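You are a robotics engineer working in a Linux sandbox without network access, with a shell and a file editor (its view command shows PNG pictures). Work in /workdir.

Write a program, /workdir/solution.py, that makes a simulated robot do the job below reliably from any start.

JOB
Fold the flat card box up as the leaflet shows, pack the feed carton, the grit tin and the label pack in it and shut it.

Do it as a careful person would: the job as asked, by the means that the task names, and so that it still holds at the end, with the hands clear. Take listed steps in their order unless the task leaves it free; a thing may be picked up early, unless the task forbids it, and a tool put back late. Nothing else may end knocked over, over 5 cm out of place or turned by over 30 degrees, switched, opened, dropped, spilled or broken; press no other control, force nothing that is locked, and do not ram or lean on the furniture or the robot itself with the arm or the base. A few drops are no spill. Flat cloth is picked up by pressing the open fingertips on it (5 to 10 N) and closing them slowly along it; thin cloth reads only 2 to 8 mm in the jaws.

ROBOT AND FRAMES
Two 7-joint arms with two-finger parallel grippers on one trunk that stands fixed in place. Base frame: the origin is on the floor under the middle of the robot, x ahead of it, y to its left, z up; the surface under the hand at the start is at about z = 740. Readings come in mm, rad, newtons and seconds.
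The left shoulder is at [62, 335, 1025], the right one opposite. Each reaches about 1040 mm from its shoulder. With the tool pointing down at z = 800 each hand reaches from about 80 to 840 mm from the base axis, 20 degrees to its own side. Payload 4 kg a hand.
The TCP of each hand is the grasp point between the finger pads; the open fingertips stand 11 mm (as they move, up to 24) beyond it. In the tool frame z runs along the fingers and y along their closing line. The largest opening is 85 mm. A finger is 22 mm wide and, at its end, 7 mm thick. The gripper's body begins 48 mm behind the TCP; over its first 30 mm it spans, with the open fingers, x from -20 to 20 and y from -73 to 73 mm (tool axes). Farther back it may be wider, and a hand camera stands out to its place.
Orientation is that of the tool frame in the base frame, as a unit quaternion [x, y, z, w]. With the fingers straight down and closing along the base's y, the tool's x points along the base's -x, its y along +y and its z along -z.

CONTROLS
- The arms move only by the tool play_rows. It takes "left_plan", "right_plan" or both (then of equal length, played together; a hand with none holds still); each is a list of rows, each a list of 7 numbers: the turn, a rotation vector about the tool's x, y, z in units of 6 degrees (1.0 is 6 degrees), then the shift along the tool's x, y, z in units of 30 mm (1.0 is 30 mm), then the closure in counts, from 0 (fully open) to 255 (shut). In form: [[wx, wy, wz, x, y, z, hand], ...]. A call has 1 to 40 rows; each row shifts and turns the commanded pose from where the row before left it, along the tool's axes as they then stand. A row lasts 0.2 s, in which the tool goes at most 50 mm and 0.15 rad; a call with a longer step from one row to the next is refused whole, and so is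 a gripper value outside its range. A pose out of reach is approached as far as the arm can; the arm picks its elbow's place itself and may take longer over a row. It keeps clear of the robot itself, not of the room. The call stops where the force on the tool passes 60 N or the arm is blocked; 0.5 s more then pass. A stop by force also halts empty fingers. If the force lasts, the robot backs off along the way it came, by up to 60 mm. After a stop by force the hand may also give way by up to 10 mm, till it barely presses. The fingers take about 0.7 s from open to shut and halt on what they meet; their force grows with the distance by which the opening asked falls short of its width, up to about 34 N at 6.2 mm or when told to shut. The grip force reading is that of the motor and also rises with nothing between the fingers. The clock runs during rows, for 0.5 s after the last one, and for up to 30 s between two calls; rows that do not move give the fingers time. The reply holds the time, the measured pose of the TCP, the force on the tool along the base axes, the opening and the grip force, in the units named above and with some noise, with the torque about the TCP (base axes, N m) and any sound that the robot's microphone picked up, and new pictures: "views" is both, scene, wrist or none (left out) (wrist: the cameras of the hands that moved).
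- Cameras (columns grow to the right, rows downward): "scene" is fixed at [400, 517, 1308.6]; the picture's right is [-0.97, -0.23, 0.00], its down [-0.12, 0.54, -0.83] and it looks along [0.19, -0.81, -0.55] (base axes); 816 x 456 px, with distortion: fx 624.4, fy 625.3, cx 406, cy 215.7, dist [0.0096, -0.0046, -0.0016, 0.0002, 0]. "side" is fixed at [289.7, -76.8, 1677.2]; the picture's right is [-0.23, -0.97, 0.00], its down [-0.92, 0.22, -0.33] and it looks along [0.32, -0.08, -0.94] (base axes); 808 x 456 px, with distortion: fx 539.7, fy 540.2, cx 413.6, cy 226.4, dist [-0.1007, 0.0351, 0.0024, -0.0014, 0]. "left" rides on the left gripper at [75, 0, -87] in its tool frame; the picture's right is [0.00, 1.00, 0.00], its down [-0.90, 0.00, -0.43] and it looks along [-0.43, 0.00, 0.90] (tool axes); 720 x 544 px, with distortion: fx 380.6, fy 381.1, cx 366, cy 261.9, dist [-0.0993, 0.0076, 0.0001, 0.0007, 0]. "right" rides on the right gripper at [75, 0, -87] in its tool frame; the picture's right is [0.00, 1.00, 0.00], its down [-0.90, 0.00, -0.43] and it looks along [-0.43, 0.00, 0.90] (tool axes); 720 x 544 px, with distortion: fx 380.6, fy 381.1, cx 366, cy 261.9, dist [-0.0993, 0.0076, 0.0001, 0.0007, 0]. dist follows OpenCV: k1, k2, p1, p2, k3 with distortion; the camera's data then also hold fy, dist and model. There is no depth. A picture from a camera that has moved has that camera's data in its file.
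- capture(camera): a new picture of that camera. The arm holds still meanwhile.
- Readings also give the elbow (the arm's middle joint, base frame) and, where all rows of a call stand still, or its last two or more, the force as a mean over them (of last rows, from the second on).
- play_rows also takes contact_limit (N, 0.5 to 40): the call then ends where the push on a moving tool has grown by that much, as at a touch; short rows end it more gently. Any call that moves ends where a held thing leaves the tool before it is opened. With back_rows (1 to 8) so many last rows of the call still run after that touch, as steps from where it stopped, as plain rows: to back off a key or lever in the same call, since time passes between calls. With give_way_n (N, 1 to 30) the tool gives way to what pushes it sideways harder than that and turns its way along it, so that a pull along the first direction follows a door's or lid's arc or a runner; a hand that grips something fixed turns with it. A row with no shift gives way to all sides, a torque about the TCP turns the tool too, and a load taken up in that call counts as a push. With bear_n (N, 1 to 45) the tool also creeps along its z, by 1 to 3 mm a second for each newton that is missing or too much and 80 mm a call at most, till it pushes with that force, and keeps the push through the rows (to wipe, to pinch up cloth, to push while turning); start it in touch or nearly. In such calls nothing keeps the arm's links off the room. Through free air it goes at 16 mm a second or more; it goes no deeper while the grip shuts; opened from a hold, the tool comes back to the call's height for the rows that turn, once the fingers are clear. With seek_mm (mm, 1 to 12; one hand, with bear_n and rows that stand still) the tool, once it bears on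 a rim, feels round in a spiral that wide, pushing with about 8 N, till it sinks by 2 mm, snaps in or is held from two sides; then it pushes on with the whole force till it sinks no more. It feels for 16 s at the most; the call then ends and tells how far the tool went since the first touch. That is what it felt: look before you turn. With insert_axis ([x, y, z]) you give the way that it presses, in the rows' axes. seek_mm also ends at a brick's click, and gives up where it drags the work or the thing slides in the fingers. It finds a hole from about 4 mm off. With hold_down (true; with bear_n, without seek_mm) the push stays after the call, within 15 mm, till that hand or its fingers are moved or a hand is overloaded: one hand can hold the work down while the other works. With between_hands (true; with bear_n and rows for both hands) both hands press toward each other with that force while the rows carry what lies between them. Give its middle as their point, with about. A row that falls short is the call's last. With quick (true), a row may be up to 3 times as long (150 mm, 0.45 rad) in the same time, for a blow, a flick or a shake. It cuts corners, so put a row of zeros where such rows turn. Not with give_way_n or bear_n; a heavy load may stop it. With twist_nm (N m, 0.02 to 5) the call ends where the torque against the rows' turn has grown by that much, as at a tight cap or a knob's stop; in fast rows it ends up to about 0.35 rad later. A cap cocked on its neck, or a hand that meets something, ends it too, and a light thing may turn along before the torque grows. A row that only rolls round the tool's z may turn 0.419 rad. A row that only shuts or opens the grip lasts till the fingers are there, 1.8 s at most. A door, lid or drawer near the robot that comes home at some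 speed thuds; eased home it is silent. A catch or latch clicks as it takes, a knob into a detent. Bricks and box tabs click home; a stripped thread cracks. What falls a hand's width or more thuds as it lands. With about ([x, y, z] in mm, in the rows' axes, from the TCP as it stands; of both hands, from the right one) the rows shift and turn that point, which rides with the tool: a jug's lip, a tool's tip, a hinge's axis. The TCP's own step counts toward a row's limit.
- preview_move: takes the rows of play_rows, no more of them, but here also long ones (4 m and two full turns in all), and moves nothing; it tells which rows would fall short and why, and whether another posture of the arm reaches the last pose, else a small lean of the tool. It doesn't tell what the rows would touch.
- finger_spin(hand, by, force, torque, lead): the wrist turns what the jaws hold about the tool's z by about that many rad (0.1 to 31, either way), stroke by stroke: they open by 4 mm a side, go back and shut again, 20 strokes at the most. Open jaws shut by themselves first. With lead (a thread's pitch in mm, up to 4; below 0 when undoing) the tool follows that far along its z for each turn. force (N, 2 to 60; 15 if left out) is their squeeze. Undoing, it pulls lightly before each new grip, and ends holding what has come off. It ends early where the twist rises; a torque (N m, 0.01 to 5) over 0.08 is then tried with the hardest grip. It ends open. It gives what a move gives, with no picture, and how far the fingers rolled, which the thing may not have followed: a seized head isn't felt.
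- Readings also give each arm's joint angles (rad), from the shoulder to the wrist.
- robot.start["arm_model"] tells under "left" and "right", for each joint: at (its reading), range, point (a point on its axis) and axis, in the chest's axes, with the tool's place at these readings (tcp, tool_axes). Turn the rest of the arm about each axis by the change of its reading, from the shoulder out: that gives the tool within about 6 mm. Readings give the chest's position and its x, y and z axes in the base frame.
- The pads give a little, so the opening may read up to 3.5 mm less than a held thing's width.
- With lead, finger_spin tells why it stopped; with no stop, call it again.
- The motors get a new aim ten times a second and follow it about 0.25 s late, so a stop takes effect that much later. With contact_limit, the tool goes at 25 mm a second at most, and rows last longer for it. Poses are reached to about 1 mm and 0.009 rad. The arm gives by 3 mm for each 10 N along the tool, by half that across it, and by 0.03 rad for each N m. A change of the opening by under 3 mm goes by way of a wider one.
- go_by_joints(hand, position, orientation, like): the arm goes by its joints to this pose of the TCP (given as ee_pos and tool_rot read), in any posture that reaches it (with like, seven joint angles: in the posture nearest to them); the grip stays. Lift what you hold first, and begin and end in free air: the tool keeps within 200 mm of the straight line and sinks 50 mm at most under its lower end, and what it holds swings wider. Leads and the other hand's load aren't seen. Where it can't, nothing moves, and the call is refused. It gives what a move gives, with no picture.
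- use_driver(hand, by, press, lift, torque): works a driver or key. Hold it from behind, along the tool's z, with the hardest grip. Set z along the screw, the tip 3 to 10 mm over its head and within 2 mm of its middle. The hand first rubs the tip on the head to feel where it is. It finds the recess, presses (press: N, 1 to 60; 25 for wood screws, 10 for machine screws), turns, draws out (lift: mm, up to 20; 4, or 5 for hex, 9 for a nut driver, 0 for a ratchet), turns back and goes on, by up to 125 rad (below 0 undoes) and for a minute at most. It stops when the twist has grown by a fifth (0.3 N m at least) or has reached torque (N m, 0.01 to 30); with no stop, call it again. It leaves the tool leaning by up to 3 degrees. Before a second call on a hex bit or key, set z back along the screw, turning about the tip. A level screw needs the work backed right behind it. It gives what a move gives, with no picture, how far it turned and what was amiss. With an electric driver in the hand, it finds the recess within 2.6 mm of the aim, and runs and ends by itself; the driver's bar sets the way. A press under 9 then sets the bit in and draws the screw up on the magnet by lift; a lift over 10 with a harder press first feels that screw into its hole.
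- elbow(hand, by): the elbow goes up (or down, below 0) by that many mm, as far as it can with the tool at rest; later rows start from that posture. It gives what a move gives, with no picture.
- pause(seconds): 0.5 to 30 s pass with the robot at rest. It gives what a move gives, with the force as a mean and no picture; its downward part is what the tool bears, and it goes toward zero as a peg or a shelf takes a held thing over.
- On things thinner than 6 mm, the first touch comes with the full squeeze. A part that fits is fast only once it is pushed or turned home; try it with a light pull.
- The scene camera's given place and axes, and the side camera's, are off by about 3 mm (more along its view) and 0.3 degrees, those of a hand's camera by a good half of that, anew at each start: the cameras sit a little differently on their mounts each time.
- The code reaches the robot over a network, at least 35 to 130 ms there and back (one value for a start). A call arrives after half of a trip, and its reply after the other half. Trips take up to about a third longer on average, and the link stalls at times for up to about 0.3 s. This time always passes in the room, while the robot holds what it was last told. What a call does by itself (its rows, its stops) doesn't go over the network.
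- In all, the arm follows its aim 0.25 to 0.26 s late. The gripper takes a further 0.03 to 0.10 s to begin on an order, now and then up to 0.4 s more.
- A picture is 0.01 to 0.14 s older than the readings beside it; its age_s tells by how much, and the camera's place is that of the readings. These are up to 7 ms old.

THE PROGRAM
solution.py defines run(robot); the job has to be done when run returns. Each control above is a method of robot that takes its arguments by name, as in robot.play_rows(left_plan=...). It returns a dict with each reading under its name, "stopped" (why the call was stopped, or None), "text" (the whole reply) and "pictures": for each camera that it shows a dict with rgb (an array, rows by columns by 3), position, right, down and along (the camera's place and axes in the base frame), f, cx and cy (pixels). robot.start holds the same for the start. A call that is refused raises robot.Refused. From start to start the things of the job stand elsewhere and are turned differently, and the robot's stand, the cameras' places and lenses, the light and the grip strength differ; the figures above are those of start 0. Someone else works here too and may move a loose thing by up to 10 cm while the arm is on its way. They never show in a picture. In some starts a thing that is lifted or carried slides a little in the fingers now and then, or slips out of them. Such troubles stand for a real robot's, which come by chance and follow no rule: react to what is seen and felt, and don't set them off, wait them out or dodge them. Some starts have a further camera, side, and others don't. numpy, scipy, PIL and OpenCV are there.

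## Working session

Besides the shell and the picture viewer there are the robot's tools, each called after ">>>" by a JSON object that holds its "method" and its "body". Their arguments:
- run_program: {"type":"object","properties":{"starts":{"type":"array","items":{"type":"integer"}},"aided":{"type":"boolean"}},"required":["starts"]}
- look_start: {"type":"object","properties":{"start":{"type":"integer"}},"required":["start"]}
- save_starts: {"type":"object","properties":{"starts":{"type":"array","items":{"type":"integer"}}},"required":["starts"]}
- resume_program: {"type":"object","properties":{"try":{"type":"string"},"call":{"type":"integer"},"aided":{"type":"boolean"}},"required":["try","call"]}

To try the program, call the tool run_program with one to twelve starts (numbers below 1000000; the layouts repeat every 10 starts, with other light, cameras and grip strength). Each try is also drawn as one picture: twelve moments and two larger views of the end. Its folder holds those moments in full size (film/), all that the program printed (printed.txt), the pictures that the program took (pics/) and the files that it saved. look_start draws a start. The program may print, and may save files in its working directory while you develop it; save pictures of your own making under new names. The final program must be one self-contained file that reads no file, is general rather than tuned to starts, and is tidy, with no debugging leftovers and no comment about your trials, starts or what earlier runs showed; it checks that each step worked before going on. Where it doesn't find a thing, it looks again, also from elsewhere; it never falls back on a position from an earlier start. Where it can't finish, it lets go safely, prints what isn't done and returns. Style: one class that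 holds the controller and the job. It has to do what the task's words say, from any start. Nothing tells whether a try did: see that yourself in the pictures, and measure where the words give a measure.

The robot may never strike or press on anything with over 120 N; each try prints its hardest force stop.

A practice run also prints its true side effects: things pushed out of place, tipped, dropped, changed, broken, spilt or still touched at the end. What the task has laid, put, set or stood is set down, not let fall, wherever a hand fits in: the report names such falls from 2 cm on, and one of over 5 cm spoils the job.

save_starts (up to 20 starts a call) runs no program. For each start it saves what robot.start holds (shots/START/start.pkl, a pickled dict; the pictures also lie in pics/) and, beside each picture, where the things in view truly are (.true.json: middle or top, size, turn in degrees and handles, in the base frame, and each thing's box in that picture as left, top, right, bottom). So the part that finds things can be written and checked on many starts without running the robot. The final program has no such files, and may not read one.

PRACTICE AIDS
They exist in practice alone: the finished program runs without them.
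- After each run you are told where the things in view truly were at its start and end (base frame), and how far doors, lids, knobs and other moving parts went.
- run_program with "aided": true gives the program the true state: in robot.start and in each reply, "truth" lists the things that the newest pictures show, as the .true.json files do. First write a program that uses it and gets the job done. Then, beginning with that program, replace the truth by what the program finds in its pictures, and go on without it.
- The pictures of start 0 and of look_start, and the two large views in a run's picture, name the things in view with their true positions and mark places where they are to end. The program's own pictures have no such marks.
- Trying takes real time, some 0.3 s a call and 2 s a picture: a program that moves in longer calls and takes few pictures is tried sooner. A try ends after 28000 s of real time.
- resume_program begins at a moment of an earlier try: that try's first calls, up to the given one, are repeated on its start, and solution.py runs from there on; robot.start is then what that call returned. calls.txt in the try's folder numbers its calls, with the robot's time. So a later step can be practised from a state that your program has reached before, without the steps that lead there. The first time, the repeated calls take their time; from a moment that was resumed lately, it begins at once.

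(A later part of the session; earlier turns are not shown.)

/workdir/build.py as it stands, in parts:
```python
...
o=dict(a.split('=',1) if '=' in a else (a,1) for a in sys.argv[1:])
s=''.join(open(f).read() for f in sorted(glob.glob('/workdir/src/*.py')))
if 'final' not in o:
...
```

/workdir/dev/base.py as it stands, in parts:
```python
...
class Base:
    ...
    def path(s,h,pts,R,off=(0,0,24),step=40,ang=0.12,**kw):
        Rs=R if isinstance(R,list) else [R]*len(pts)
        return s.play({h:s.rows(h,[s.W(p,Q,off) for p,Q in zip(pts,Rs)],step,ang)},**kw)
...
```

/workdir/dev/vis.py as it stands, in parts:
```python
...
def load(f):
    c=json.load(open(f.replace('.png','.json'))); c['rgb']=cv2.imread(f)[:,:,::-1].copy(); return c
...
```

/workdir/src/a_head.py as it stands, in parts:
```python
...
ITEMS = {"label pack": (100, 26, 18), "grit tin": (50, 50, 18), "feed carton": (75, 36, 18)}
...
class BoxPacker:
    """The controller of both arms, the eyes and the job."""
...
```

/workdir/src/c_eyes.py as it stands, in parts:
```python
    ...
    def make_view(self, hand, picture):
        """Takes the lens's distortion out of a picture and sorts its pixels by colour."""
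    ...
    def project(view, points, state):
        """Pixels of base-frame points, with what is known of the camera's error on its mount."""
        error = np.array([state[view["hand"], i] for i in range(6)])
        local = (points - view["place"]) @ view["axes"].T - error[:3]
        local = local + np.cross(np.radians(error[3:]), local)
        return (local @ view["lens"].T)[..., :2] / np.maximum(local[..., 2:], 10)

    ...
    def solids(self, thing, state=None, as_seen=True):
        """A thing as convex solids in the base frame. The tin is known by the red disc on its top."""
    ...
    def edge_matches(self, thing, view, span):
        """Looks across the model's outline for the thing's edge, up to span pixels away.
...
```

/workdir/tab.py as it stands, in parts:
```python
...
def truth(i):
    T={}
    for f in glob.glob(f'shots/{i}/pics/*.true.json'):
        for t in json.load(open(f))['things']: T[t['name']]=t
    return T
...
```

```bash
cd /workdir; cat dev/base.py dev/p3.py dev/e37.py; cat dev/tv.py dev/mont.py
```

```text
import numpy as np, cv2, pickle
from scipy.spatial.transform import Rotation as Rot
np.set_printoptions(precision=1,suppress=True,linewidth=200)
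def unit(v):
    v=np.asarray(v,float); return v/np.linalg.norm(v)
def frame(z,y):
    z=unit(z); y=np.asarray(y,float); y=unit(y-z*(y@z)); return np.column_stack([np.cross(y,z),y,z])
def framex(z,x):
    z=unit(z); x=np.asarray(x,float); x=unit(x-z*(x@z)); return np.column_stack([x,np.cross(z,x),z])
def rot(ax,deg): return Rot.from_rotvec(unit(ax)*np.radians(deg)).as_matrix()
def sd(a): return np.sin(np.radians(a))
def cd(a): return np.cos(np.radians(a))
PTS=np.array([[60,330,-128.4],[60,335.35,0],[60,341.72,210.4],[60,335.35,420.77],[60,328.98,629.2],[60,328.85,735.1],[60,328.66,902.6],[60,328.66,1044.6]])
AX=np.array([[0,0,-1],[0,1,0],[0,0,1],[0,1,0],[0,0,1],[0,1,0],[0,0,1.]])
LO=np.array([-3.054,-2.199,-3.054,0.035,-3.054,-2.042,-3.054]); HI=np.array([3.054,2.199,3.054,2.53,3.054,2.042,3.054])
def fk(h,q):
    P=PTS.copy(); A=AX.copy()
    if h=='right': P[:,1]*=-1; A[:,2]*=-1
    P[:,2]+=1024.8; T=np.diag([-1.,-1,1])
    for j in range(7):
        R=cv2.Rodrigues(A[j]*q[j])[0]
        P[j+1:]=(P[j+1:]-P[j])@R.T+P[j]; A[j+1:]=A[j+1:]@R.T; T=R@T
    return P,A,T
def ik(h,p,R,q0=None,it=60):
    best=None
    for q7 in ((0,2,-2) if q0 is None else (None,)):
        q=np.array([0.,0.7,-0.3,1.3,0.2,1.2,q7]) if q0 is None else np.array(q0,float)
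        for i in range(it):
            P,A,T=fk(h,q)
            e=np.r_[(p-P[7])/300,Rot.from_matrix(R@T.T).as_rotvec()]
            if np.linalg.norm(e)<1e-4 and i>15: break
            J=np.vstack([np.cross(A,P[7]-P[:7]).T/300,A.T])
            Ji=J.T@np.linalg.inv(J@J.T+1e-3*np.eye(6))
            g=np.zeros(7); g[2]=-0.5-q[2]
            dq=Ji@e+(np.eye(7)-Ji@J)@g*(0.3 if i<15 else 0)
            q=q+dq*min(1,0.4/np.abs(dq).max()); q[6]=(q[6]+np.pi)%(2*np.pi)-np.pi; q=np.clip(q,LO,HI)
        err=np.linalg.norm(e)
        if best is None or err<best[1]-1e-3: best=(q,err)
    return best
class Base:
    def __init__(s,robot):
        s.r=robot; s.last=robot.start; s.truth={}; s.ang={}
        s.grip={h:(0 if s.last[h+'_finger_gap']>80 else 255) for h in ('left','right')}
        s.cmd={}
        s.note(robot.start)
        s.O=np.zeros(3); s.B=np.eye(3)
    def note(s,r):
        if 'left_ee_pos' in r: s.last=r
        s.now={}; s.n=getattr(s,'n',-1)+1
        for t in (r.get('truth') or []):
            s.truth[t['name']]=t
            if 'now' in t: s.now[t['name'][14:]]=t['now']
        return r
    def setbox(s):
        t=s.truth['flat card box']; s.O=np.array([t['centre'][0],t['centre'][1],740.]); s.B=rot([0,0,1],t['yaw'])
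    def pose(s,h):
        return np.array(s.last[h+'_ee_pos'],float), Rot.from_quat(s.last[h+'_tool_rot']).as_matrix()
    def bpose(s,h):
        p,R=s.pose(h); return s.B.T@(p-s.O), s.B.T@R
    def rows(s,h,wps,step=40,ang=0.12):
        p,R=s.cmd.get(h) or s.pose(h); rows=[]
        for (p1,R1) in wps:
            p1=np.asarray(p1,float)
            rv=Rot.from_matrix(R.T@R1).as_rotvec()
            n=int(max(1,np.ceil(np.linalg.norm(p1-p)/step),np.ceil(np.linalg.norm(rv)/ang)))
            d=(p1-p)/n
            for i in range(n):
                rows.append([float(x) for x in list(np.degrees(rv/n)/6)+list(R.T@d/30)+[s.grip[h]]])
                R=R@Rot.from_rotvec(rv/n).as_matrix()
            p=p1
        s.cmd[h]=(p,R)
        return rows
    def play(s,plans,**kw):
        n=max(len(v) for v in plans.values())
        for h in plans: plans[h]=plans[h]+[[0.]*6+[s.grip[h]]]*(n-len(plans[h]))
        for i in range(0,n,40):
            r=s.note(s.r.play_rows(**{h+'_plan':v[i:i+40] for h,v in plans.items()},**kw))
            for l in r['text'].split('\n'):
                if not l.startswith(('t:','left_','right_','chest','left joints','right joints')): print('   !',l[:200])
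            if r['stopped'] or 'out of reach' in r['text'] or 'bear_n' in kw:
                for h in plans: s.cmd.pop(h,None)
            if r['stopped']: break
        return r
    def go(s,h,p,R,step=40,ang=0.12,**kw):
        return s.play({h:s.rows(h,[(p,R)],step,ang)},**kw)
    def W(s,p,R,off):
        R=s.B@R; return s.O+s.B@np.asarray(p,float)-R@np.asarray(off,float),R
    def path(s,h,pts,R,off=(0,0,24),step=40,ang=0.12,**kw):
        Rs=R if isinstance(R,list) else [R]*len(pts)
        return s.play({h:s.rows(h,[s.W(p,Q,off) for p,Q in zip(pts,Rs)],step,ang)},**kw)
    def joints(s,h,p,R,off=(0,0,24)):
        p,R=s.W(p,R,off); q,e=ik(h,p,R)
        r=s.note(s.r.go_by_joints(hand=h,position=[float(x) for x in p],orientation=[float(x) for x in Rot.from_matrix(R).as_quat()],like=[float(x) for x in q]))
        s.cmd[h]=(p,R)
        print('joints',h,np.round(q,2).tolist(),round(e,4),r[h+'_joint angles'])
    def tip(s,h,off=(0,0,24)):
        p,R=s.bpose(h); return p+R@np.asarray(off,float)
    def force(s,h): return s.B.T@np.array(s.last[h+'_force'])
    def show(s,tag,h=None,off=(0,0,23.6)):
        t=s.truth.get('flat card box',{}); seen=getattr(s,'shown',{})
        ch={''.join(w[0] for w in k.split())+('f' if 'flap' in k else ''):v for k,v in s.now.items() if abs(v-seen.get(k,0))>0.7}
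        seen.update({k:v for k,v in s.now.items() if abs(v-seen.get(k,0))>0.7}); s.shown=seen
        c=(s.B.T@(np.array(t['centre'])-s.O)).round().astype(int).tolist() if t else ''
        print(s.n,tag,' '.join(f"{k[0]}:{s.tip(k,off if k==h else (0,0,23.6))} F{s.force(k)}" for k in ([h] if h else ['left','right'])),c,t.get('yaw'),t.get('tilt') or '',' '.join(f'{k}={v}' for k,v in sorted(ch.items())))
    def cap(s,c):
        return s.note(s.r.capture(camera=c))
    def still(s,h,n=3,**kw):
        return s.play({h:[[0.]*6+[s.grip[h]]]*n},**kw)
    def exact(s,h,p,R,off=(0,0,24),tol=0.35,n=4,axes=(1,1,1)):
        p=np.asarray(p,float); s.path(h,[p],R,off); c=p.copy()
        for i in range(n):
            e=(p-s.tip(h,off))*axes
            if np.abs(e).max()<tol: break
            c=c+e; s.path(h,[c],R,off)
        return c-p
    def press(s,h,p,R,off,F,d=(0,0,-1),k=2.5,n=6):
        d=unit(d); c=np.asarray(p,float); s.path(h,[c],R,off,step=5)
        for i in range(n):
            f=-s.force(h)@d
            if f>0.85*F: break
            c=c+d*min(6,(F-f)/k if f>2 else 4); s.path(h,[c],R,off,step=3)
        return c
    def setgrip(s,h,c):
        s.grip[h]=c; s.still(h,4)
        g=s.last[h+'_finger_gap']; return g
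def ext(g): return np.sqrt(57.5**2-(g/2-5.7)**2)-33.2
def d2(a): return np.array([0,cd(a),sd(a)])
def chain(bw,l,r,f=None,rf=0):
    p=np.array([0,71.5,1.5])+49*d2(bw)
    if f is None: return p+r*d2(bw+l), d2(bw+l-90)
    return p+133*d2(bw+l)+rf*d2(bw+l+f), d2(bw+l+f-90)
class S(Q):
    def touch(s,p,n,R,away=0):
        d=-R.T@n; off=np.array([11*np.tanh(d[0]*4),7*np.tanh(d[1]*4),TIP])
        return s.W(p+n*(1.5+away),R,off)
    def both(s,**w):
        n=max(len(v) for v in w.values()); plans={h:[] for h in w}
        for i in range(n):
            rr={h:s.rows(h,[v[min(i,len(v)-1)]],10) for h,v in w.items()}; m=max(len(v) for v in rr.values())
            for h in w: plans[h]+=rr[h]+[[0.]*6+[s.grip[h]]]*(m-len(rr[h]))
        return s.play(plans)
    def raise_lid(s,l,f0=50):
        def pose(bw,f,r,pull=0):
            p,n=chain(bw,0,0,f,r); return s.W(p+d2(bw)*pull,framex(-d2(bw+f),[1,0,0]),(0,0,23))
        s.grip[l]=(85.5-30)/0.335
        s.play({l:s.rows(l,[pose(0,f0,90),pose(0,f0,50),pose(0,f0,19)],25)}); s.show('around',l)
        s.setgrip(l,255); s.show(f'grip {s.last[l+"_finger_gap"]}',l)
        for seg in ((5,10,20,30),(40,50,60),(70,80)):
            s.play({l:s.rows(l,[pose(a,f0-a*0.33,19,1) for a in seg],20)}); s.show(f'bw{seg[-1]}',l)
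        s.note(s.r.pause(seconds=10))
        s.play({l:s.rows(l,[pose(a,f0-a*0.33+(80-a)*0.3,19) for a in (70,60,45)],20)}); s.show('back',l)
        s.setgrip(l,(85.5-30)/0.335); s.show('open',l)
        s.play({l:s.rows(l,[pose(45,f0-5,90)],20)}); s.show('off',l)
    def unhold(s,h,up=60):
        s.cmd.pop(h,None); p,R=s.bpose(h); s.path(h,[p+[0,0,up+15]],R,(0,0,0)); s.cmd.pop(h,None)
def run(robot):
    b=S(robot); b.cap('side'); b.setbox(); f='right'; l='left'; sh=b.show; b.show=lambda *a:None
    RW=framex([0,-sd(10),-cd(10)],[1,0,0]); sx=-1
    b.path(l,[[-60,300,90],[140*sx,260,80]],RW); b.setbox()
    b.lift(l,[sx,0,0],[77*sx,210,1.5],41,RW,55,15); b.setbox()
    b.crease2(l,[sx,0,0],[77*sx,210,1.5],41,RW,165,3)
    b.path(l,[[100*sx,290,90]],RW)
    RF=framex([0,0,-1],[0,1,0])
    b.path(l,[[0,300,70]],RF); b.setbox()
    b.lift(l,[0,1,0],[0,253.5,1.5],41,RF,55,15); b.setbox()
    b.crease2(l,[0,1,0],[0,253.5,1.5],41,RF,116,0)
    b.unhold(f,100)
    R30=framex([0,sd(25),-cd(25)],[1,0,0])
    b.path(f,[[0,15,110]],R30); b.setbox(); b.path(f,[[0,15,12]],R30); b.press(f,[0,15,7],R30,(0,0,TIP),15); b.setbox(); sh('hold',f)
    b.raise_lid(l,60); b.show=sh; sh('raised',l); b.grip[l]=255
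    b.unhold(f,100)
    RF=lambda t:framex([0,sd(t),-cd(t)],[1,0,0])
    b.path(f,[[0,-68,100]],RF(62)); b.setbox()
    b.path(f,[[0,-66,66]],RF(62)); b.press(f,[0,-66,58],RF(62),(0,0,TIP),10); b.show('brace',f)
    RL=lambda t:framex([0,-sd(t),-cd(t)],[1,0,0])
    lid=lambda bw,a,t,away=0:b.touch(*chain(bw,a,92),RL(t),away)
    b.path(l,[[0,280,200],[0,280,45]],RL(60)); b.play({l:b.rows(l,[lid(14,0,60)],20)}); b.show('behind',l)
    for seg in (((25,0,64),(35,0,66),(45,0,66)),((55,0,65),(65,3,62),(75,10,60)),((82,20,55),(86,32,55),(88,45,55),(89,56,55))):
        b.play({l:b.rows(l,[lid(*q) for q in seg],15)}); b.show(f'{seg[-1]}')
    b.path(f,[[0,-72,64],[0,-100,66]],RF(62)); b.cmd.pop(f); b.setbox()
    b.play({l:b.rows(l,[lid(90,63,55)],15)})
    b.path(f,[[0,-115,90],[0,-90,150]],[RF(50),RF(15)]); b.setbox(); b.show('up')
    def AB(a,t,ra=18,rb=26):
        p,n=chain(90,a,133-ra); q,m=chain(90,a,0,t,rb); d=np.array([0,3.*(t>80),0]); return p+1.5*n+d,q+1.5*m+d
    def V(pts,step=8):
        rows=[]
        for A,B in pts:
            A=np.array(A,float); B=np.array(B,float); g=np.linalg.norm(A-B); y=(A-B)/g
            R=framex([0,y[2],-y[1]],[1,0,0]); b.grip[f]=float(np.clip((85.5-g)/0.335,0,255))
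            rows+=b.rows(f,[b.W((A+B)/2,R,(0,0,ext(g)-0.4))],step)+[[0.]*6+[b.grip[f]]]
        b.play({f:rows})
    A,B=AB(63,45); V([(A+[0,-5,25],B+[0,-5,25]),(A,B)],15); b.show('taken')
    b.path(l,[[0,10,125],[0,95,100],[0,92,40]],RL(50)); b.show('free')
    b.play({l:b.rows(l,[b.touch(np.array([0,71.5,40]),d2(0),RL(50),-2)],6)}); b.show('stop')
    for seg in (((63,60),(63,72),(63,84)),((63,96),(63,108),(63,120)),((66,122),(69,122),(72,120,19,24)),((75,114,20,21),(78,106,21,18))):
        V([AB(*q) for q in seg]); b.show(f'{seg[-1]} {b.last[f+"_finger_gap"]}')
    b.cap('right')
    A,B=AB(78,102,22,18); V([(A,[0,-70,60]),(A,[0,-80,56])]); b.show('out')
    for a in (81,85,88,90,92):
        V([(AB(a,90,24)[0],[0,-80,56-(a-77)*1.2])]); b.show(f'{a}',f)
    b.setgrip(f,60); b.unhold(f,100); b.show('off')
    b.path(l,[[0,100,50],[0,130,150]],RL(45)); b.show('off')
    b.note(robot.pause(seconds=20)); b.show('later',l)
    b.cap('side'); b.cap('scene'); b.cap('right')
import sys,pickle,time; sys.path.insert(0,'.')
from tab import truth
exec(open('src/a_head.py').read()+open('src/c_eyes.py').read())
np.set_printoptions(precision=1,suppress=True,linewidth=200)
def new():
    b=BoxPacker(); b.table_colour={h:[-0.17,-0.06,170] for h in HANDS}; b.mirror=1
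    b.state={'table':740.,**{k:0. for k in PANELS},**{(h,i):0. for h in HANDS for i in range(6)},**{(t,k):0. for t in ['box',*ITEMS] for k in ('x','y','z','yaw')}}
    return b
if __name__=='__main__':
  for i in range(20):
    T=truth(i); s=pickle.load(open(f'shots/{i}/start.pkl','rb')); b=new(); t0=time.time()
    V=[b.make_view(h,s['pictures'][h]) for h in HANDS]
    sc=b.search('box',V,np.arange(0,360,4)); tb=T['flat card box']; out=f'{i} {sc:.2f}'
    st=dict(b.state)
    for v in V:
        b.state=dict(st); q=b.fit('box',[v],{'table':20}); S=b.state
        out+=f" | q{q:.2f} {np.array([S['box','x']-tb['centre'][0],S['box','y']-tb['centre'][1],S['table']-740,(S['box','yaw']-tb['yaw']+180)%360-180])}"
    b.state['table']=740.
    for n in ITEMS:
        sc=b.search(n,V,[0] if n=='grit tin' else np.arange(0,180,10)); q=b.fit(n,V,spans=(6,3,3)); S=b.state; t=T[n]
        out+=f" | {n[0]} {sc:.2f} {q:.2f} {np.array([S[n,'x']-t['centre'][0],S[n,'y']-t['centre'][1],0 if n=='grit tin' else (S[n,'yaw']-t['yaw']+90)%180-90]).round().astype(int)}"
    print(out,round(time.time()-t0,1))
import sys,cv2,numpy as np
# usage: mont.py out cols scale files...
out=sys.argv[1]; cols=int(sys.argv[2]); sc=float(sys.argv[3]); fs=sys.argv[4:]
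ims=[]
for f in fs:
    crop=None
    if ':' in f: f,c=f.split(':'); crop=[int(x) for x in c.split(',')]
    im=cv2.imread(f)
    if crop: im=im[crop[1]:crop[3],crop[0]:crop[2]]
    im=cv2.resize(im,None,fx=sc,fy=sc,interpolation=cv2.INTER_CUBIC if sc>1 else cv2.INTER_AREA)
    cv2.putText(im,f.split('/')[-1],(5,15),0,0.5,(0,255,255),1); ims.append(im)
H=max(i.shape[0] for i in ims); W=max(i.shape[1] for i in ims)
ims=[cv2.copyMakeBorder(i,0,H-i.shape[0],0,W-i.shape[1],cv2.BORDER_CONSTANT) for i in ims]
while len(ims)%cols: ims.append(np.zeros_like(ims[0]))
cv2.imwrite(out,np.vstack([np.hstack(ims[i:i+cols]) for i in range(0,len(ims),cols)]))
```

```bash
cd /workdir; ls start0/pics shots/1 shots/1/pics runs | head -120; cat tab.py; ls runs/049_start1 runs/049_start1/pics; cat shots/1/pics/000_right.true.json | head -c 2500
```

```text
runs:
002_start0
003_start1
004_start1
005_start1
006_start1
007_start1
008_start1
009_start1
010_start1
011_start1
012_start1
013_start4
014_start4
015_start4
016_start1
017_start1
018_start1
019_start1
020_start1
021_start1
022_start1
023_start1
024_start1
025_start1
026_start1
027_start1
028_start1
029_start1
030_start1
031_start1
032_start1
033_start1
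034_start1
035_start1
036_start1
037_start1
038_start1
039_start1
040_start1
041_start1
042_start1
043_start1
044_start1
045_start1
046_start1
047_start1
048_start1
049_start0
049_start1
049_start2
049_start3
049_start4
049_start5
049_start6
049_start7
049_start8
049_start9
050_start1
051_start1

shots/1:
pics
start.pkl

shots/1/pics:
000_left.json
000_left.png
000_left.true.json
000_right.json
000_right.png
000_right.true.json
000_scene.json
000_scene.png
000_scene.true.json
000_side.json
000_side.png
000_side.true.json

start0/pics:
000_left.json
000_left.png
000_right.json
000_right.png
000_scene.json
000_scene.png
000_side.json
000_side.png
import json,pickle,glob
import numpy as np
def truth(i):
    T={}
    for f in glob.glob(f'shots/{i}/pics/*.true.json'):
        for t in json.load(open(f))['things']: T[t['name']]=t
    return T
if __name__=='__main__':
  for i in range(20):
    T=truth(i); s=pickle.load(open(f'shots/{i}/start.pkl','rb'))
    b=T['flat card box']
    print(i,b['centre'],b['size'],b['yaw'],'|',[(n[:4],T[n]['centre'],T[n]['yaw'],T[n]['size']) for n in ('feed carton','grit tin','label pack') if n in T], s['left_ee_pos'],s['right_ee_pos'],s['chest position'],s['chest axes'][0])
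  names=set()
  for i in range(20): names|=set(truth(i))
  print(names)
  for i in range(10):
    T=truth(i); b=T['flat card box']; c=np.array(b['centre']); a=np.radians(b['yaw']); R=np.array([[np.cos(a),-np.sin(a),0],[np.sin(a),np.cos(a),0],[0,0,1]])
    if i in (0,2,3,4):
      print('start',i)
      for n,t in sorted(T.items()):
        if 'pivot' in t: print('  ',n, 'c',np.round((np.array(t['centre'])-c)@R,0),'piv',np.round((np.array(t['pivot'])-c)@R,0),'ax',np.round(np.array(t['axis'])@R,1),t['now'],t['shut_open'])
runs/049_start1:
calls.txt
film
film.png
log.txt
pics
printed.txt
relief.png
solution.py
state_0000.txt

runs/049_start1/pics:
000_left.json
000_left.png
000_right.json
000_right.png
000_scene.json
000_scene.png
000_side.json
000_side.png
007_left.json
007_left.png
008_right.json
008_right.png
013_right.json
013_right.png
022_right.json
022_right.png
024_left.json
024_left.png
{"time_s": 0.0, "things": [{"name": "flat card box", "centre": [533.0, -49.0, 741.0], "size": [163.0, 143.0, 3.0], "yaw": 9.0, "tilt": 0, "foot_top_z": [740.0, 743.0], "box": [382, 75, 562, 283]}, {"name": "feed carton", "centre": [764.0, 108.0, 749.0], "size": [75.0, 36.0, 18.0], "yaw": 61.0, "tilt": 0, "foot_top_z": [740.0, 758.0], "box": [568, 361, 620, 405]}, {"name": "flat card box inside", "top": [533.0, -47.0, 743.0], "size": [136.0, 106.0], "yaw": 9.0}, {"name": "grit tin", "centre": [709.0, 216.0, 749.0], "size": [50.0, 50.0, 18.0], "yaw": 13.0, "tilt": 0, "foot_top_z": [740.0, 758.0], "box": [658, 325, 708, 370]}, {"name": "label pack", "centre": [724.0, -26.0, 749.0], "size": [100.0, 26.0, 18.0], "yaw": -91.0, "tilt": 0, "foot_top_z": [740.0, 758.0], "box": [428, 349, 497, 380]}, {"name": "flat card box front wall", "centre": [549.0, -144.0, 741.0], "moves": "turns", "axis":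 [-0.99, -0.16, 0.0], "pivot": [545.0, -120.0, 741.0], "now": -0.0, "shut_open": [90.0, 0.0], "box": [321, 106, 406, 291]}, {"name": "flat card box wall top", "centre": [553.0, -171.0, 741.0], "moves": "turns", "axis": [-0.99, -0.16, 0.0], "pivot": [552.0, -168.0, 741.0], "now": -0.0, "shut_open": [90.0, 0.0], "box": [315, 119, 356, 288]}, {"name": "flat card box inner wall", "centre": [557.0, -199.0, 741.0], "handles": [[560.0, -214.0, 741.0]], "moves": "turns", "axis": [-0.99, -0.16, 0.0], "pivot": [554.0, -175.0, 741.0], "now": 0.0, "shut_open": [90.0, 0.0], "box": [260, 121, 350, 292]}, {"name": "flat card box left front ear", "centre": [444.0, -162.0, 741.0], "handles": [[457.0, -183.0, 741.0]], "moves": "turns", "axis": [-0.99, -0.16, 0.0], "pivot": [439.0, -133.0, 741.0], "now": -0.0, "shut_open": [90.0, 0.0], "box": [303, 42, 385, 114]}, {"name": "flat card box left side", "centre": [428.0, -66.0, 741.0], "moves": "turns", "axis": [-0.16, 0.99, 0.0], "pivot": [453.0, -62.0, 741.0], "now": -0.0, "shut_open": [90.0, 0.0], "box": [376, 8, 560, 110]}, {"name": "flat card box right front ear", "centre": [653.0, -128.0, 741.0], "handles": [[653.0, -151.0, 741.0]], "moves": "turns", "axis": [-0.99, -0.16, 0.0], "pivot": [650.0, -99.0, 741.0], "now": -0.0, "shut_open": [90.0, 0.0], "box": [349, 284, 414, 327]}, {"name": "flat card box right side", "centre": [638.0, -32.0, 741.0], "moves": "turns", "axis": [0.16, -0.99, 0.0], "pivot": [614.0, -36.0, 741.0], "now": -0.0, "shut_open": [90.0, 0.0], "box": [408, 262, 549, 323]}, {"name": "flat card box back wall", "centre": [518.0
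```

View /workdir/start0/pics/000_side.png

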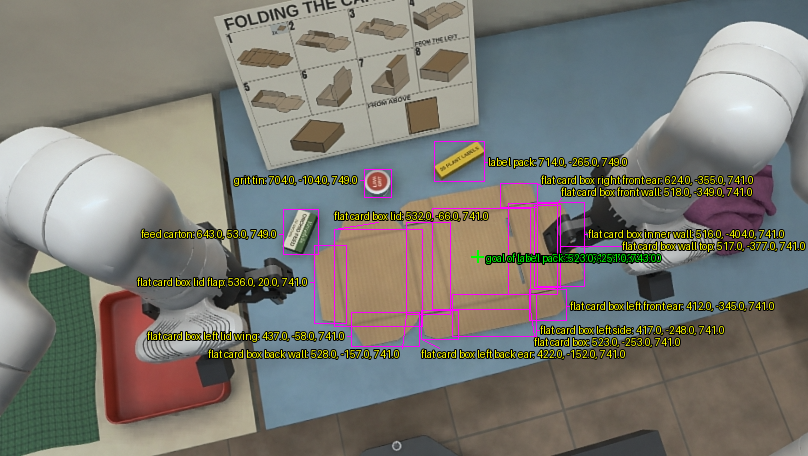

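```bash
cd /workdir; python3 dev/mont.py /tmp/m.png 2 1 runs/049_start1/pics/007_left.png runs/049_start1/pics/008_right.png; cat runs/049_start1/log.txt | grep -v "^[0-9]*   " | head -30
```

```text
0 ===== finding the box and the things
6 locate label pack False q0.46 [0. 0. 0. 0.] ([724.0, -26.0, 749.0], -91.0, 0) [-520.   137.4    0. ]
6 locate grit tin True q0.97 [710.3 217.9   0.   -0. ] ([709.0, 216.0, 749.0], 13.0, 0) [216.5 234.9   0. ]
6 locate feed carton True q0.91 [766.  110.9   0.   61.5] ([764.0, 108.0, 749.0], 61.0, 0) [253.8 120.2   0. ]
10 look r () True q1.00 [533.6 -50.1   9.3]  err 0.4 -1.2 yaw 0.3
19 look l () True q1.00 [534.1 -45.6   9.3]  err 1.6 3.2 yaw 0.3
19 end [533.8 -50.    9.1]  err 0.6 -1.1 yaw 0.1
19 cal 740.1834080398046 [array([ 3.1,  0.4, -1.6,  0.9, -1.1, -0.9]), array([ 0.1, -0.7, -0.8,  1.8, -0.1, -1.4])]
```

View /tmp/m.png

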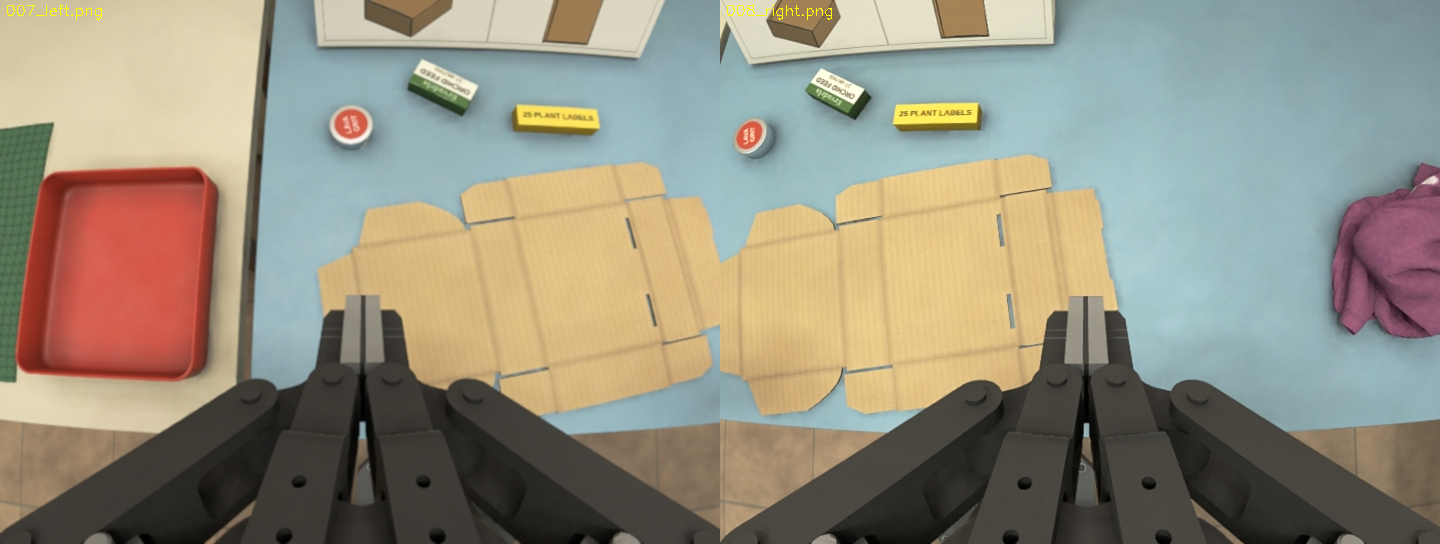

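```bash
cd /workdir; cat runs/049_start1/pics/007_left.json; cat > dev/tv.py <<'E'
import sys,pickle,time,json,glob,base64,zlib; sys.path.insert(0,'.')
from tab import truth
exec(''.join(open(f).read() for f in sorted(glob.glob('src/*.py'))))
np.set_printoptions(precision=1,suppress=True,linewidth=200)
class R:
    start=pickle.load(open('shots/1/start.pkl','rb'))
def new(state=None):
    b=BoxPacker(R)
    if state: b.__dict__.update(pickle.loads(zlib.decompress(base64.b64decode(open(state).read())))[1])
    return b
def pic(f):
    p=json.load(open(f.replace('.png','.json'))); p=p.get('camera',p) if isinstance(p.get('camera'),dict) else p
    p['rgb']=cv2.imread(f)[...,::-1].copy(); return p
def view(b,f):
    p=pic(f); v=b.make_view('left' if 'left' in f else 'right',p)
    lens=np.array([[p["f"],0,p["cx"]],[0,p.get("fy",p["f"]),p["cy"]],[0,0,1]])
    v['bgr']=cv2.undistort(np.ascontiguousarray(p['rgb'][...,::-1]),lens,np.array(p['dist'],float),None,v['lens']); return v
def draw(b,v,things,im=None):
    im=v['bgr'].copy() if im is None else im
    for t in things:
        for part in b.solids(t):
            cv2.polylines(im,[cv2.convexHull(np.round(np.clip(b.project(v,part,b.state),-5000,5000)*8).astype(np.int32))],True,(255,0,255),1,cv2.LINE_AA,3)
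    return im
def grey(m): return cv2.cvtColor((np.clip(m*127+128,0,255)).astype(np.uint8),cv2.COLOR_GRAY2BGR)
E
cat > /tmp/t.py <<'E'
exec(open('dev/tv.py').read())
ims=[]
for i in range(10):
    b=new(); T=truth(i)
    for f in sorted(glob.glob(f'runs/049_start{i}/pics/00[6-9]_*.png'))[:2]:
        v=view(b,f); c=b.project(v,np.array([T['label pack']['centre']]),b.state)[0].astype(int)
        crop=lambda im:cv2.resize(cv2.getRectSubPix(im,(110,70),(float(c[0]),float(c[1]))),None,fx=2,fy=2)
        ims.append(np.hstack([crop(v['bgr']),crop(grey(v['maps']['label pack']))]))
cv2.imwrite('/tmp/m.png',np.vstack([np.hstack(ims[i:i+4]) for i in range(0,20,4)]))
E
python3 /tmp/t.py
```

```text
{"position": [479.5, 200.0, 1145.1], "right": [0.004, -1.0, -0.0038], "down": [-0.9828, -0.0032, -0.1844], "along": [0.1844, 0.0045, -0.9828], "f": 380.6, "cx": 366.0, "cy": 261.9, "fy": 381.1, "dist": [-0.0993, 0.0076, 0.0001, 0.0007, 0], "model": "radial", "age_s": 0.048}
```

View /tmp/m.png

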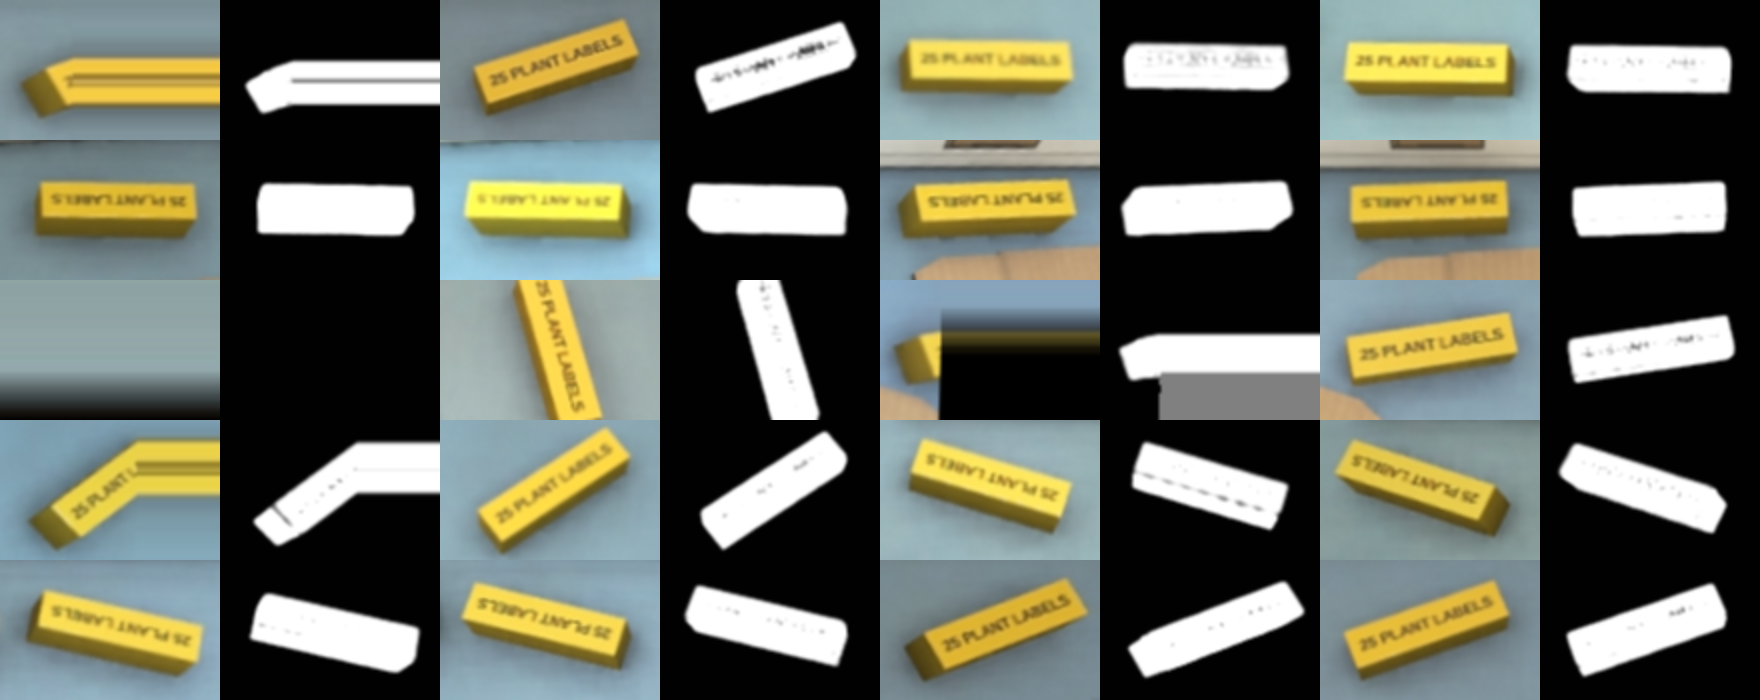

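```bash
cd /workdir; cat > /tmp/t.py <<'E'
exec(open('dev/tv.py').read())
for i in range(10):
    b=new(); T=truth(i); out=f'{i}'
    V=[view(b,f) for f in sorted(glob.glob(f'runs/049_start{i}/pics/00[6-9]_*.png'))[:2]]
    for n in ITEMS:
        t=T[n]; b.state.update({(n,'x'):t['centre'][0],(n,'y'):t['centre'][1],(n,'yaw'):t['yaw']})
        out+=' | '+n[0]
        for v in V:
            m,w=b.edge_matches(n,v,6); out+=f' {len(m)},{w},{np.median(m[:,5]) if len(m) else 0:.1f}'
    print(out)
E
python3 /tmp/t.py
```

```text
0 | l 13,1,-1.9 43,1,-1.9 | g 18,0,0.5 18,0,0.1 | f 39,0,0.1 40,1,-0.4
1 | l 43,2,-3.6 43,1,-2.0 | g 18,0,0.2 18,0,0.6 | f 36,2,-0.9 39,0,-0.7
2 | l 42,0,-1.1 44,0,-1.9 | g 18,0,0.3 18,0,0.6 | f 40,0,-0.4 42,0,-0.7
3 | l 44,1,-1.4 43,0,-1.2 | g 18,0,0.1 18,0,0.3 | f 39,0,-1.5 40,0,-0.8
4 | l 0,0,0.0 42,1,-1.9 | g 18,0,0.4 18,0,0.4 | f 38,0,-0.7 33,0,-0.6
5 | l 11,2,-3.6 43,0,-1.6 | g 18,0,0.3 18,0,0.3 | f 39,0,-0.3 39,0,-1.4
6 | l 28,1,-2.3 42,1,-1.9 | g 18,0,0.1 18,0,0.3 | f 36,1,-1.2 41,0,-1.0
7 | l 42,0,-2.4 43,1,-1.5 | g 18,0,0.3 18,0,0.4 | f 38,0,0.0 41,0,-0.5
8 | l 44,2,-3.1 41,2,-1.2 | g 18,0,0.2 18,0,0.2 | f 38,0,-0.6 40,1,-0.8
9 | l 43,1,-1.0 43,0,-1.9 | g 18,0,0.5 18,0,0.2 | f 38,0,0.3 41,0,-0.2
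```

```bash
cd /workdir; sed -n '/===== folding the inner/,/===== folding the near back/p' runs/050_start1/log.txt | cut -c1-200; cat dev/p2.py
```

```text
66 ===== folding the inner wall
66 place front wall None
67   travel r tip[ -60.3 -170.5  189.9] d[-0.3 -0.6 -0.1] F[-0.8  0.2 -0.1] g0.1 oF[-1.3 -0.2 38.2]
68 look r ('wall top+inner wall',) True q1.00 [534.9 -49.8   8.8]  err 0.8 -0.9 yaw -0.2 ns=85/84 nfe=81/82 fs=84/83 ffe=81/82
69   travel r tip[  -0.7 -191.5   20.8] d[-0.6 -1.  -0.8] F[-0.   0.6  0.4] g0.1 oF[-1.1  0.7 37.4]
70   lift_edge r tip[   0.2 -189.6    0.8] d[ 0.1 -0.1  0.7] F[-0.4 -0.4 -0.4] g0.1 oF[-0.4 -0.1 38. ]
71   lift_edge r tip[  -0.  -189.7    0.5] d[-0.1 -0.3  1.9] F[0.4 0.1 2.3] g0.1 oF[-0.  -0.9 37.6]
72   lift_edge r tip[  -0.  -189.8    0.5] d[-0.1 -0.3  3.4] F[-0.4  0.7  5.6] g0.1 oF[-0.7  0.4 37.2]
73   lift_edge r tip[   0.2 -184.1    0.3] d[ 0.1 -8.3  3.2] F[ -0.9 -10.9   5.4] g0.1 oF[-1.4  0.5 37.5]
74   lift_edge r tip[   0.2 -183.9    0.3] d[  0.1 -11.6   3.2] F[ -0.9 -16.3   3.9] g0.1 oF[-1.6  0.2 38.1]
75   lift_edge r tip[  -0.3 -162.7   41. ] d[-0.4 -6.8  4.4] F[-0.8 -9.   6.9] g0.1 oF[-1.4  1.9 39.1]
76   lift_edge r tip[  -1.  -190.4   38.3] d[-1.1  0.2  1.7] F[-0.7 -0.5  0.3] g0.1 oF[-2.   2.4 38.7]
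77   travel r tip[  -0.8 -191.7   33.6] d[-1.   0.9  0.6] F[ 1.1 -0.5 -0.4] g0.1 oF[-1.3  1.8 37.1]
78   overbend r tip[  -0.1 -104.2   18.3] d[-0.  -1.   1.2] F[-0.2 -2.5  2.3] g0.1 oF[-0.9  2.  38.8]
79   overbend r tip[  -0.6 -176.9   29.2] d[-0.5 -0.1  0.7] F[ 0.1  0.1 -0.2] g0.1 oF[-2.5  1.5 39. ]
80   travel r tip[ -59.  -170.8  192. ] d[ 0.9 -0.8  2. ] F[-0.2  0.2  0.5] g0.1 oF[-1.1  1.5 39.5]
81 look r ('wall top+inner wall',) True q1.00 [535.1 -49.4   8.8]  err 0.7 -2.6 yaw -0.2 wt=39/6 iw=41/74 ns=85/84 nfe=81/82 fs=84/83 ffe=81/82
81 end [535.1 -49.4   8.8]  err 0.7 -2.6 yaw -0.2 wt=39/6 iw=41/74 ns=85/84 nfe=81/82 fs=84/83 ffe=81/82
81 ===== locking the front wall
82   travel r tip[ -60.4 -170.4  189.1] d[-0.3 -0.4 -0.8] F[-0.3 -0.2 -0.1] g0.1 oF[-1.1  2.8 37.4]
83 look r ('front wall',) True q1.00 [535.  -49.5   8.8]  err 0.6 -2.6 yaw -0.2 wt=38/6 iw=41/74 ns=85/84 nfe=81/82 fs=84/83 ffe=81/82
84   travel r tip[  -1.1 -171.6   19.7] d[-1.  -1.1 -1.9] F[0.3 1.  0.7] g0.1 oF[-1.5  0.7 38.5]
85   lift_edge r tip[   0.1 -142.2    1. ] d[0.  2.2 0.9] F[ 0.3  0.3 -0.7] g0.1 oF[-1.1  1.8 37.8]
86   lift_edge r tip[   0.2 -142.6    0.6] d[0.2 1.8 2. ] F[ 0.9 -0.9  0.8] g0.1 oF[-1.5  2.1 38.7]
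87   lift_edge r tip[   0.5 -143.     0.4] d[0.4 1.3 3.3] F[-0.6 -0.6  2.4] g0.1 oF[-0.8  2.1 38.3]
88   lift_edge r tip[   0.5 -143.     0.4] d[0.4 1.3 4.8] F[-1.2 -1.3  4.9] g0.1 oF[-1.1  0.9 38. ]
89   lift_edge r tip[   0.9 -137.4    0.4] d[ 0.8 -6.7  4.8] F[ -2.1 -10.8   5.6] g0.1 oF[-1.3  2.  37.6]
90   lift_edge r tip[   1.  -137.2    0.3] d[  1.  -10.2   4.7] F[ -2.8 -15.5   5.7] g0.1 oF[-0.2  2.2 38.6]
91   lift_edge r tip[   0.9 -109.9   46.1] d[ 0.8 -3.   3.2] F[ 0.5 -4.5  3.5] g0.1 oF[-1.9  2.4 38.2]
92   lift_edge r tip[   1.1 -155.5   44.7] d[1.1 2.4 1.8] F[-0.1 -0.5  0.6] g0.1 oF[-1.1  3.1 39. ]
93   travel r tip[ -60.  -168.1  191.8] d[0.1 1.8 1.8] F[ 0.3 -0.5 -0.2] g0.1 oF[-0.6  1.9 37.7]
94 look r ('front wall',) True q1.00 [535.  -47.8   8.7]  err 0.9 -1.0 yaw -0.3 fw=21/26 wt=40/6 iw=44/74 ns=84/83 nfe=81/82 fs=83/82 ffe=81/82
95   travel r tip[  -0.4 -135.5   82.4] d[-0.4 -1.6 -1.1] F[-0.4  0.2  0.3] g85.0 oF[-0.8  2.6 38.5]
96   fold_front_wall r tip[ -1.1 -90.3  46.8] d[-1.1  1.5  1.3] F[-1.  -0.3 -0.8] g84.7 oF[-1.1  2.3 37.9]
97   fold_front_wall r tip[  1.  -44.   63.9] d[ 1.  -1.2 -0.1] F[-1.8 -6.5 -1.3] g85.4 oF[-1.1  2.1 38.1]
98   fold_front_wall r tip[  1.5 -60.3  38.3] d[1.4 1.6 9.1] F[-1.4 -2.5 10.5] g23.1 oF[-1.2  2.2 39.1]
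99   fold_front_wall r tip[  0.8 -52.6  14.7] d[ 0.9 -0.6  2.7] F[-0.2 -1.3  1.4] g44.1 oF[-1.6  1.5 38.3]
100   fold_front_wall r tip[ -0.5 -59.1  12.2] d[-0.5 14.2 -3.2] F[ 1.9 17.8 -9.5] g43.2 oF[-0.9 -8.4 35.1]
101   fold_front_wall r tip[ -0.6 -58.2  17.6] d[-0.6  8.6 -4.4] F[ 1.  10.4 -9. ] g42.8 oF[-0.7 -7.8 37.5]
102   press_tabs r tip[  6.1 -70.   27.9] d[-0.3 -2.8  4.8] F[-2.5 -3.7  6. ] g18.3 oF[-2.  -8.  36.2]
103   press_tabs r tip[  6.4 -71.7  28.1] d[ 0.1 -4.3  5. ] F[-2.2 -5.2  6.6] g13.9 oF[-1.9 -6.8 36.7]
104   press_tabs r tip[  6.7 -72.7  27.6] d[ 0.3 -4.8  5.5] F[-2.1 -6.8  7.1] g11.7 oF[-1.4 -7.3 36.4]
105   press_tabs r tip[  7.1 -73.1  26.9] d[ 0.7 -5.2  7.7] F[-2.9 -6.8 12.6] g9.8 oF[-2.4 -7.  36.3]
106   press_tabs r tip[  7.6 -73.3  24.5] d[ 1.2 -5.4  8.3] F[-0.5 -6.8 11.6] g9.8 oF[-2.4 -6.  35.9]
107   press_tabs r tip[  7.6 -73.   22.6] d[ 1.3 -5.1  9.5] F[-2.6 -7.4 17.9] g9.8 oF[-1.7 -5.6 36.7]
108   press_tabs r tip[  7.6 -73.1  22.1] d[ 1.3 -5.1 12. ] F[-4.5 -9.4 24. ] g9.4 oF[-1.5 -6.7 36.1]
109   press_tabs r tip[  7.5 -73.2  21.4] d[ 1.2 -5.2 14.4] F[-3.3 -7.9 25.8] g9.4 oF[-2.4 -5.7 35.7]
110    ! heard: click, click
110   press_tabs r tip[  7.7 -73.3  19.4] d[ 1.5 -5.1 15.4] F[-4.9 -8.1 31.5] g9.4 oF[-1.4 -5.9 35.8]
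111   press_tabs r tip[  7.2 -73.1  20. ] d[ 1.3 -5.  16.2] F[-1.2  1.   1.6] g19.9 oF[-2.4 -5.7 36.8]
112   press_tabs r tip[  6.1 -68.1  31.9] d[-0.2  0.2  1. ] F[ 0.1 -0.5 -0.1] g19.9 oF[-2.9 -5.5 36.5]
113   fold_front_wall r tip[  6.6 -66.8 103. ] d[0.6 1.2 1.2] F[-0.   0.6  0.5] g35.0 oF[-2.9 -4.3 36.5]
114   travel r tip[ -61.1 -169.8  191.6] d[-1.1  0.2  1.6] F[-0.2 -0.3  0.3] g0.0 oF[-2.  -3.8 36.8]
115 look r ('front wall',) True q0.99 [530.3 -53.2   6.5]  err 0.3 -0.3 yaw -0.5 fw=108/90 wt=85/80 iw=95/99 ns=90/89 nfe=90/90 fs=89/89 ffe=90/90
115 end [530.3 -53.2   6.5]  err 0.3 -0.3 yaw -0.5 fw=108/90 wt=85/80 iw=95/99 ns=90/89 nfe=90/90 fs=89/89 ffe=90/90
115 ===== folding the near back ear
class Q(P):
    def bp(s,h,pts,step=15,wait=0,x=0,**kw):
        """pts: (y,z,lean,gap): place of the outer finger's inner tip edge"""
        rows=[]
        for (y,z,lam,g) in pts:
            R=framex([0,sd(lam),-cd(lam)],[1,0,0]); sy=np.sign(R[1,1])
            s.grip[h]=float(np.clip((85.5-g)/0.335,0,255)); s.off=(0,-sy*max(g,0)/2,ext(max(g,0))-0.4)
            rows+=s.rows(h,[s.W([x,y,z],R,s.off)],step)+[[0.]*6+[s.grip[h]]]*wait
        return s.play({h:rows},**kw)
    def roll(s,h):
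        s.bp(h,[(-160,50,52,85),(-135,14,52,85),(-118,12,52,85)],step=30); s.show('pre',h,s.off)
        r=29
        s.bp(h,[(-71.5-r*cd(a)-1.5*sd(a)+a/90*4,1.5+r*sd(a)-1.5*cd(a),52,85) for a in (35,50,65,80,90)],step=5); s.show('up',h,s.off); s.cap('left')
        def K(psi,lag=4):
            A=np.array([-70.5+r*cd(psi)+1.5*sd(psi),57-r*sd(psi)+1.5*cd(psi)]); B=np.array([-73,57-r]); d=A-B
            return (B[0]+lag,B[1],np.degrees(np.arctan2(d[1],d[0])),np.hypot(*d))
        s.bp(h,[(-69,29,52,g) for g in (75,65,58)],wait=1); s.show('g58',h,s.off)
        for seg in ((-15,0),(10,20,30),(40,50),(60,70)):
            s.bp(h,[K(p) for p in seg],wait=1); s.show(f'psi{seg[-1]} g{s.last[h+"_finger_gap"]}',h,s.off); s.cap('left')
        for g in (9,5,0):
            s.bp(h,[(-68.3-g/2+3,26,0,g)],wait=2); s.show(f'g{s.last[h+"_finger_gap"]} {s.last[h+"_gripper_force"]}',h,s.off)
        s.cap('left')
    def crease2(s,h,out,hinge,L,R,top,dwell=0,start=0,end=50):
        out=np.array(out,float); hinge=np.array(hinge,float); up=np.array([0,0,1.])
        off=(11*np.sign(-(R[:,0]@out)),0,TIP); r=L-10
        def P(a):
            if a<=90: p=hinge+out*(L*cd(a)+1.5*sd(a)); p[2]=max(3,hinge[2]+L*sd(a)-10.5)
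            else: p=hinge+out*(r*cd(a)+1.5*sd(a))+up*(r*sd(a)-1.5*cd(a))
            return p
        s.path(h,[P(start)+out*8+up*35,P(start)+out*8]+[P(a) for a in list(range(start+20,top,10))+[top]],R,off,step=20)
        if dwell: s.note(s.r.pause(seconds=dwell))
        s.still(h,1); s.show('over',h,off)
        s.path(h,[P(a) for a in range(top,end-1,-5)]+[P(end)+out*8,P(end)+out*8+up*45],R,off,step=20); s.show('rest',h,off)
    def wrap(s,h,geo,R0,top=150,back=75):
        steps=[q for q in [(0,66),(15,66),(30,66),(45,66),(60,66),(75,60),(90,54),(105,47),(120,39),(135,31),(150,22),(160,16),(170,10)] if q[0]<=top]
        H,z,a0,inn=geo(0); sx=np.sign(R0[:,0]@inn)
        def pose(b,g,away=0):
            H,z,a0,inn=geo(b/170)
            r=(g/2-1.5*sd(b/2))/cd(b/2) if b<165 else 36
            m=inn*cd(b/2)-a0*sd(b/2)
            return H+m*(r*sd(b/2)-1.5*cd(b/2)-11-away),framex(z,sx*m),g
        def run(ps,step=20):
            rows=[]
            for p,R,g in ps:
                s.grip[h]=float(np.clip((85.5-g)/0.335,0,255)); rows+=s.rows(h,[s.W(p,R,(0,0,ext(g)-0.4))],step)
            s.play({h:rows})
        p,R,g=pose(0,66,20)
        run([(p-z*60,R,g),(p,R,g)],35)
        run([pose(*q) for q in steps]); s.still(h,3); s.show(f'top g{s.last[h+"_finger_gap"]}',h)
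        run([pose(*q) for q in steps[::-1] if q[0]>=back])
        p,R,g=pose(back,60,6); run([(p,R,g+8),(p-z*55,R,g+8)],30); s.show('rest',h)
    def ear2(s,h,sx,sy,R0,s0=86,s1=89,top=150):
        def geo(t):
            sig=s0+(s1-s0)*t; u=np.array([sx*cd(sig),0,sd(sig)])
            return np.array([sx*81.5,sy*68.5,1.5])+u*24,-u,np.array([0,sy,0.]),np.array([-sx*sd(sig),0,cd(sig)])
        s.wrap(h,geo,R0,top)
    def rehold(s,h,F=36):
        if s.force(h)[2]>0.75*F: return
        s.cmd.pop(h,None); p,R=s.bpose(h); s.press(h,s.tip(h,(0,0,TIP)),R,(0,0,TIP),F); s.show('rehold',h)
    def unhold(s,h,up=60):
        s.cmd.pop(h,None); p,R=s.bpose(h); s.path(h,[p+[0,0,up]],R,(0,0,0))
```

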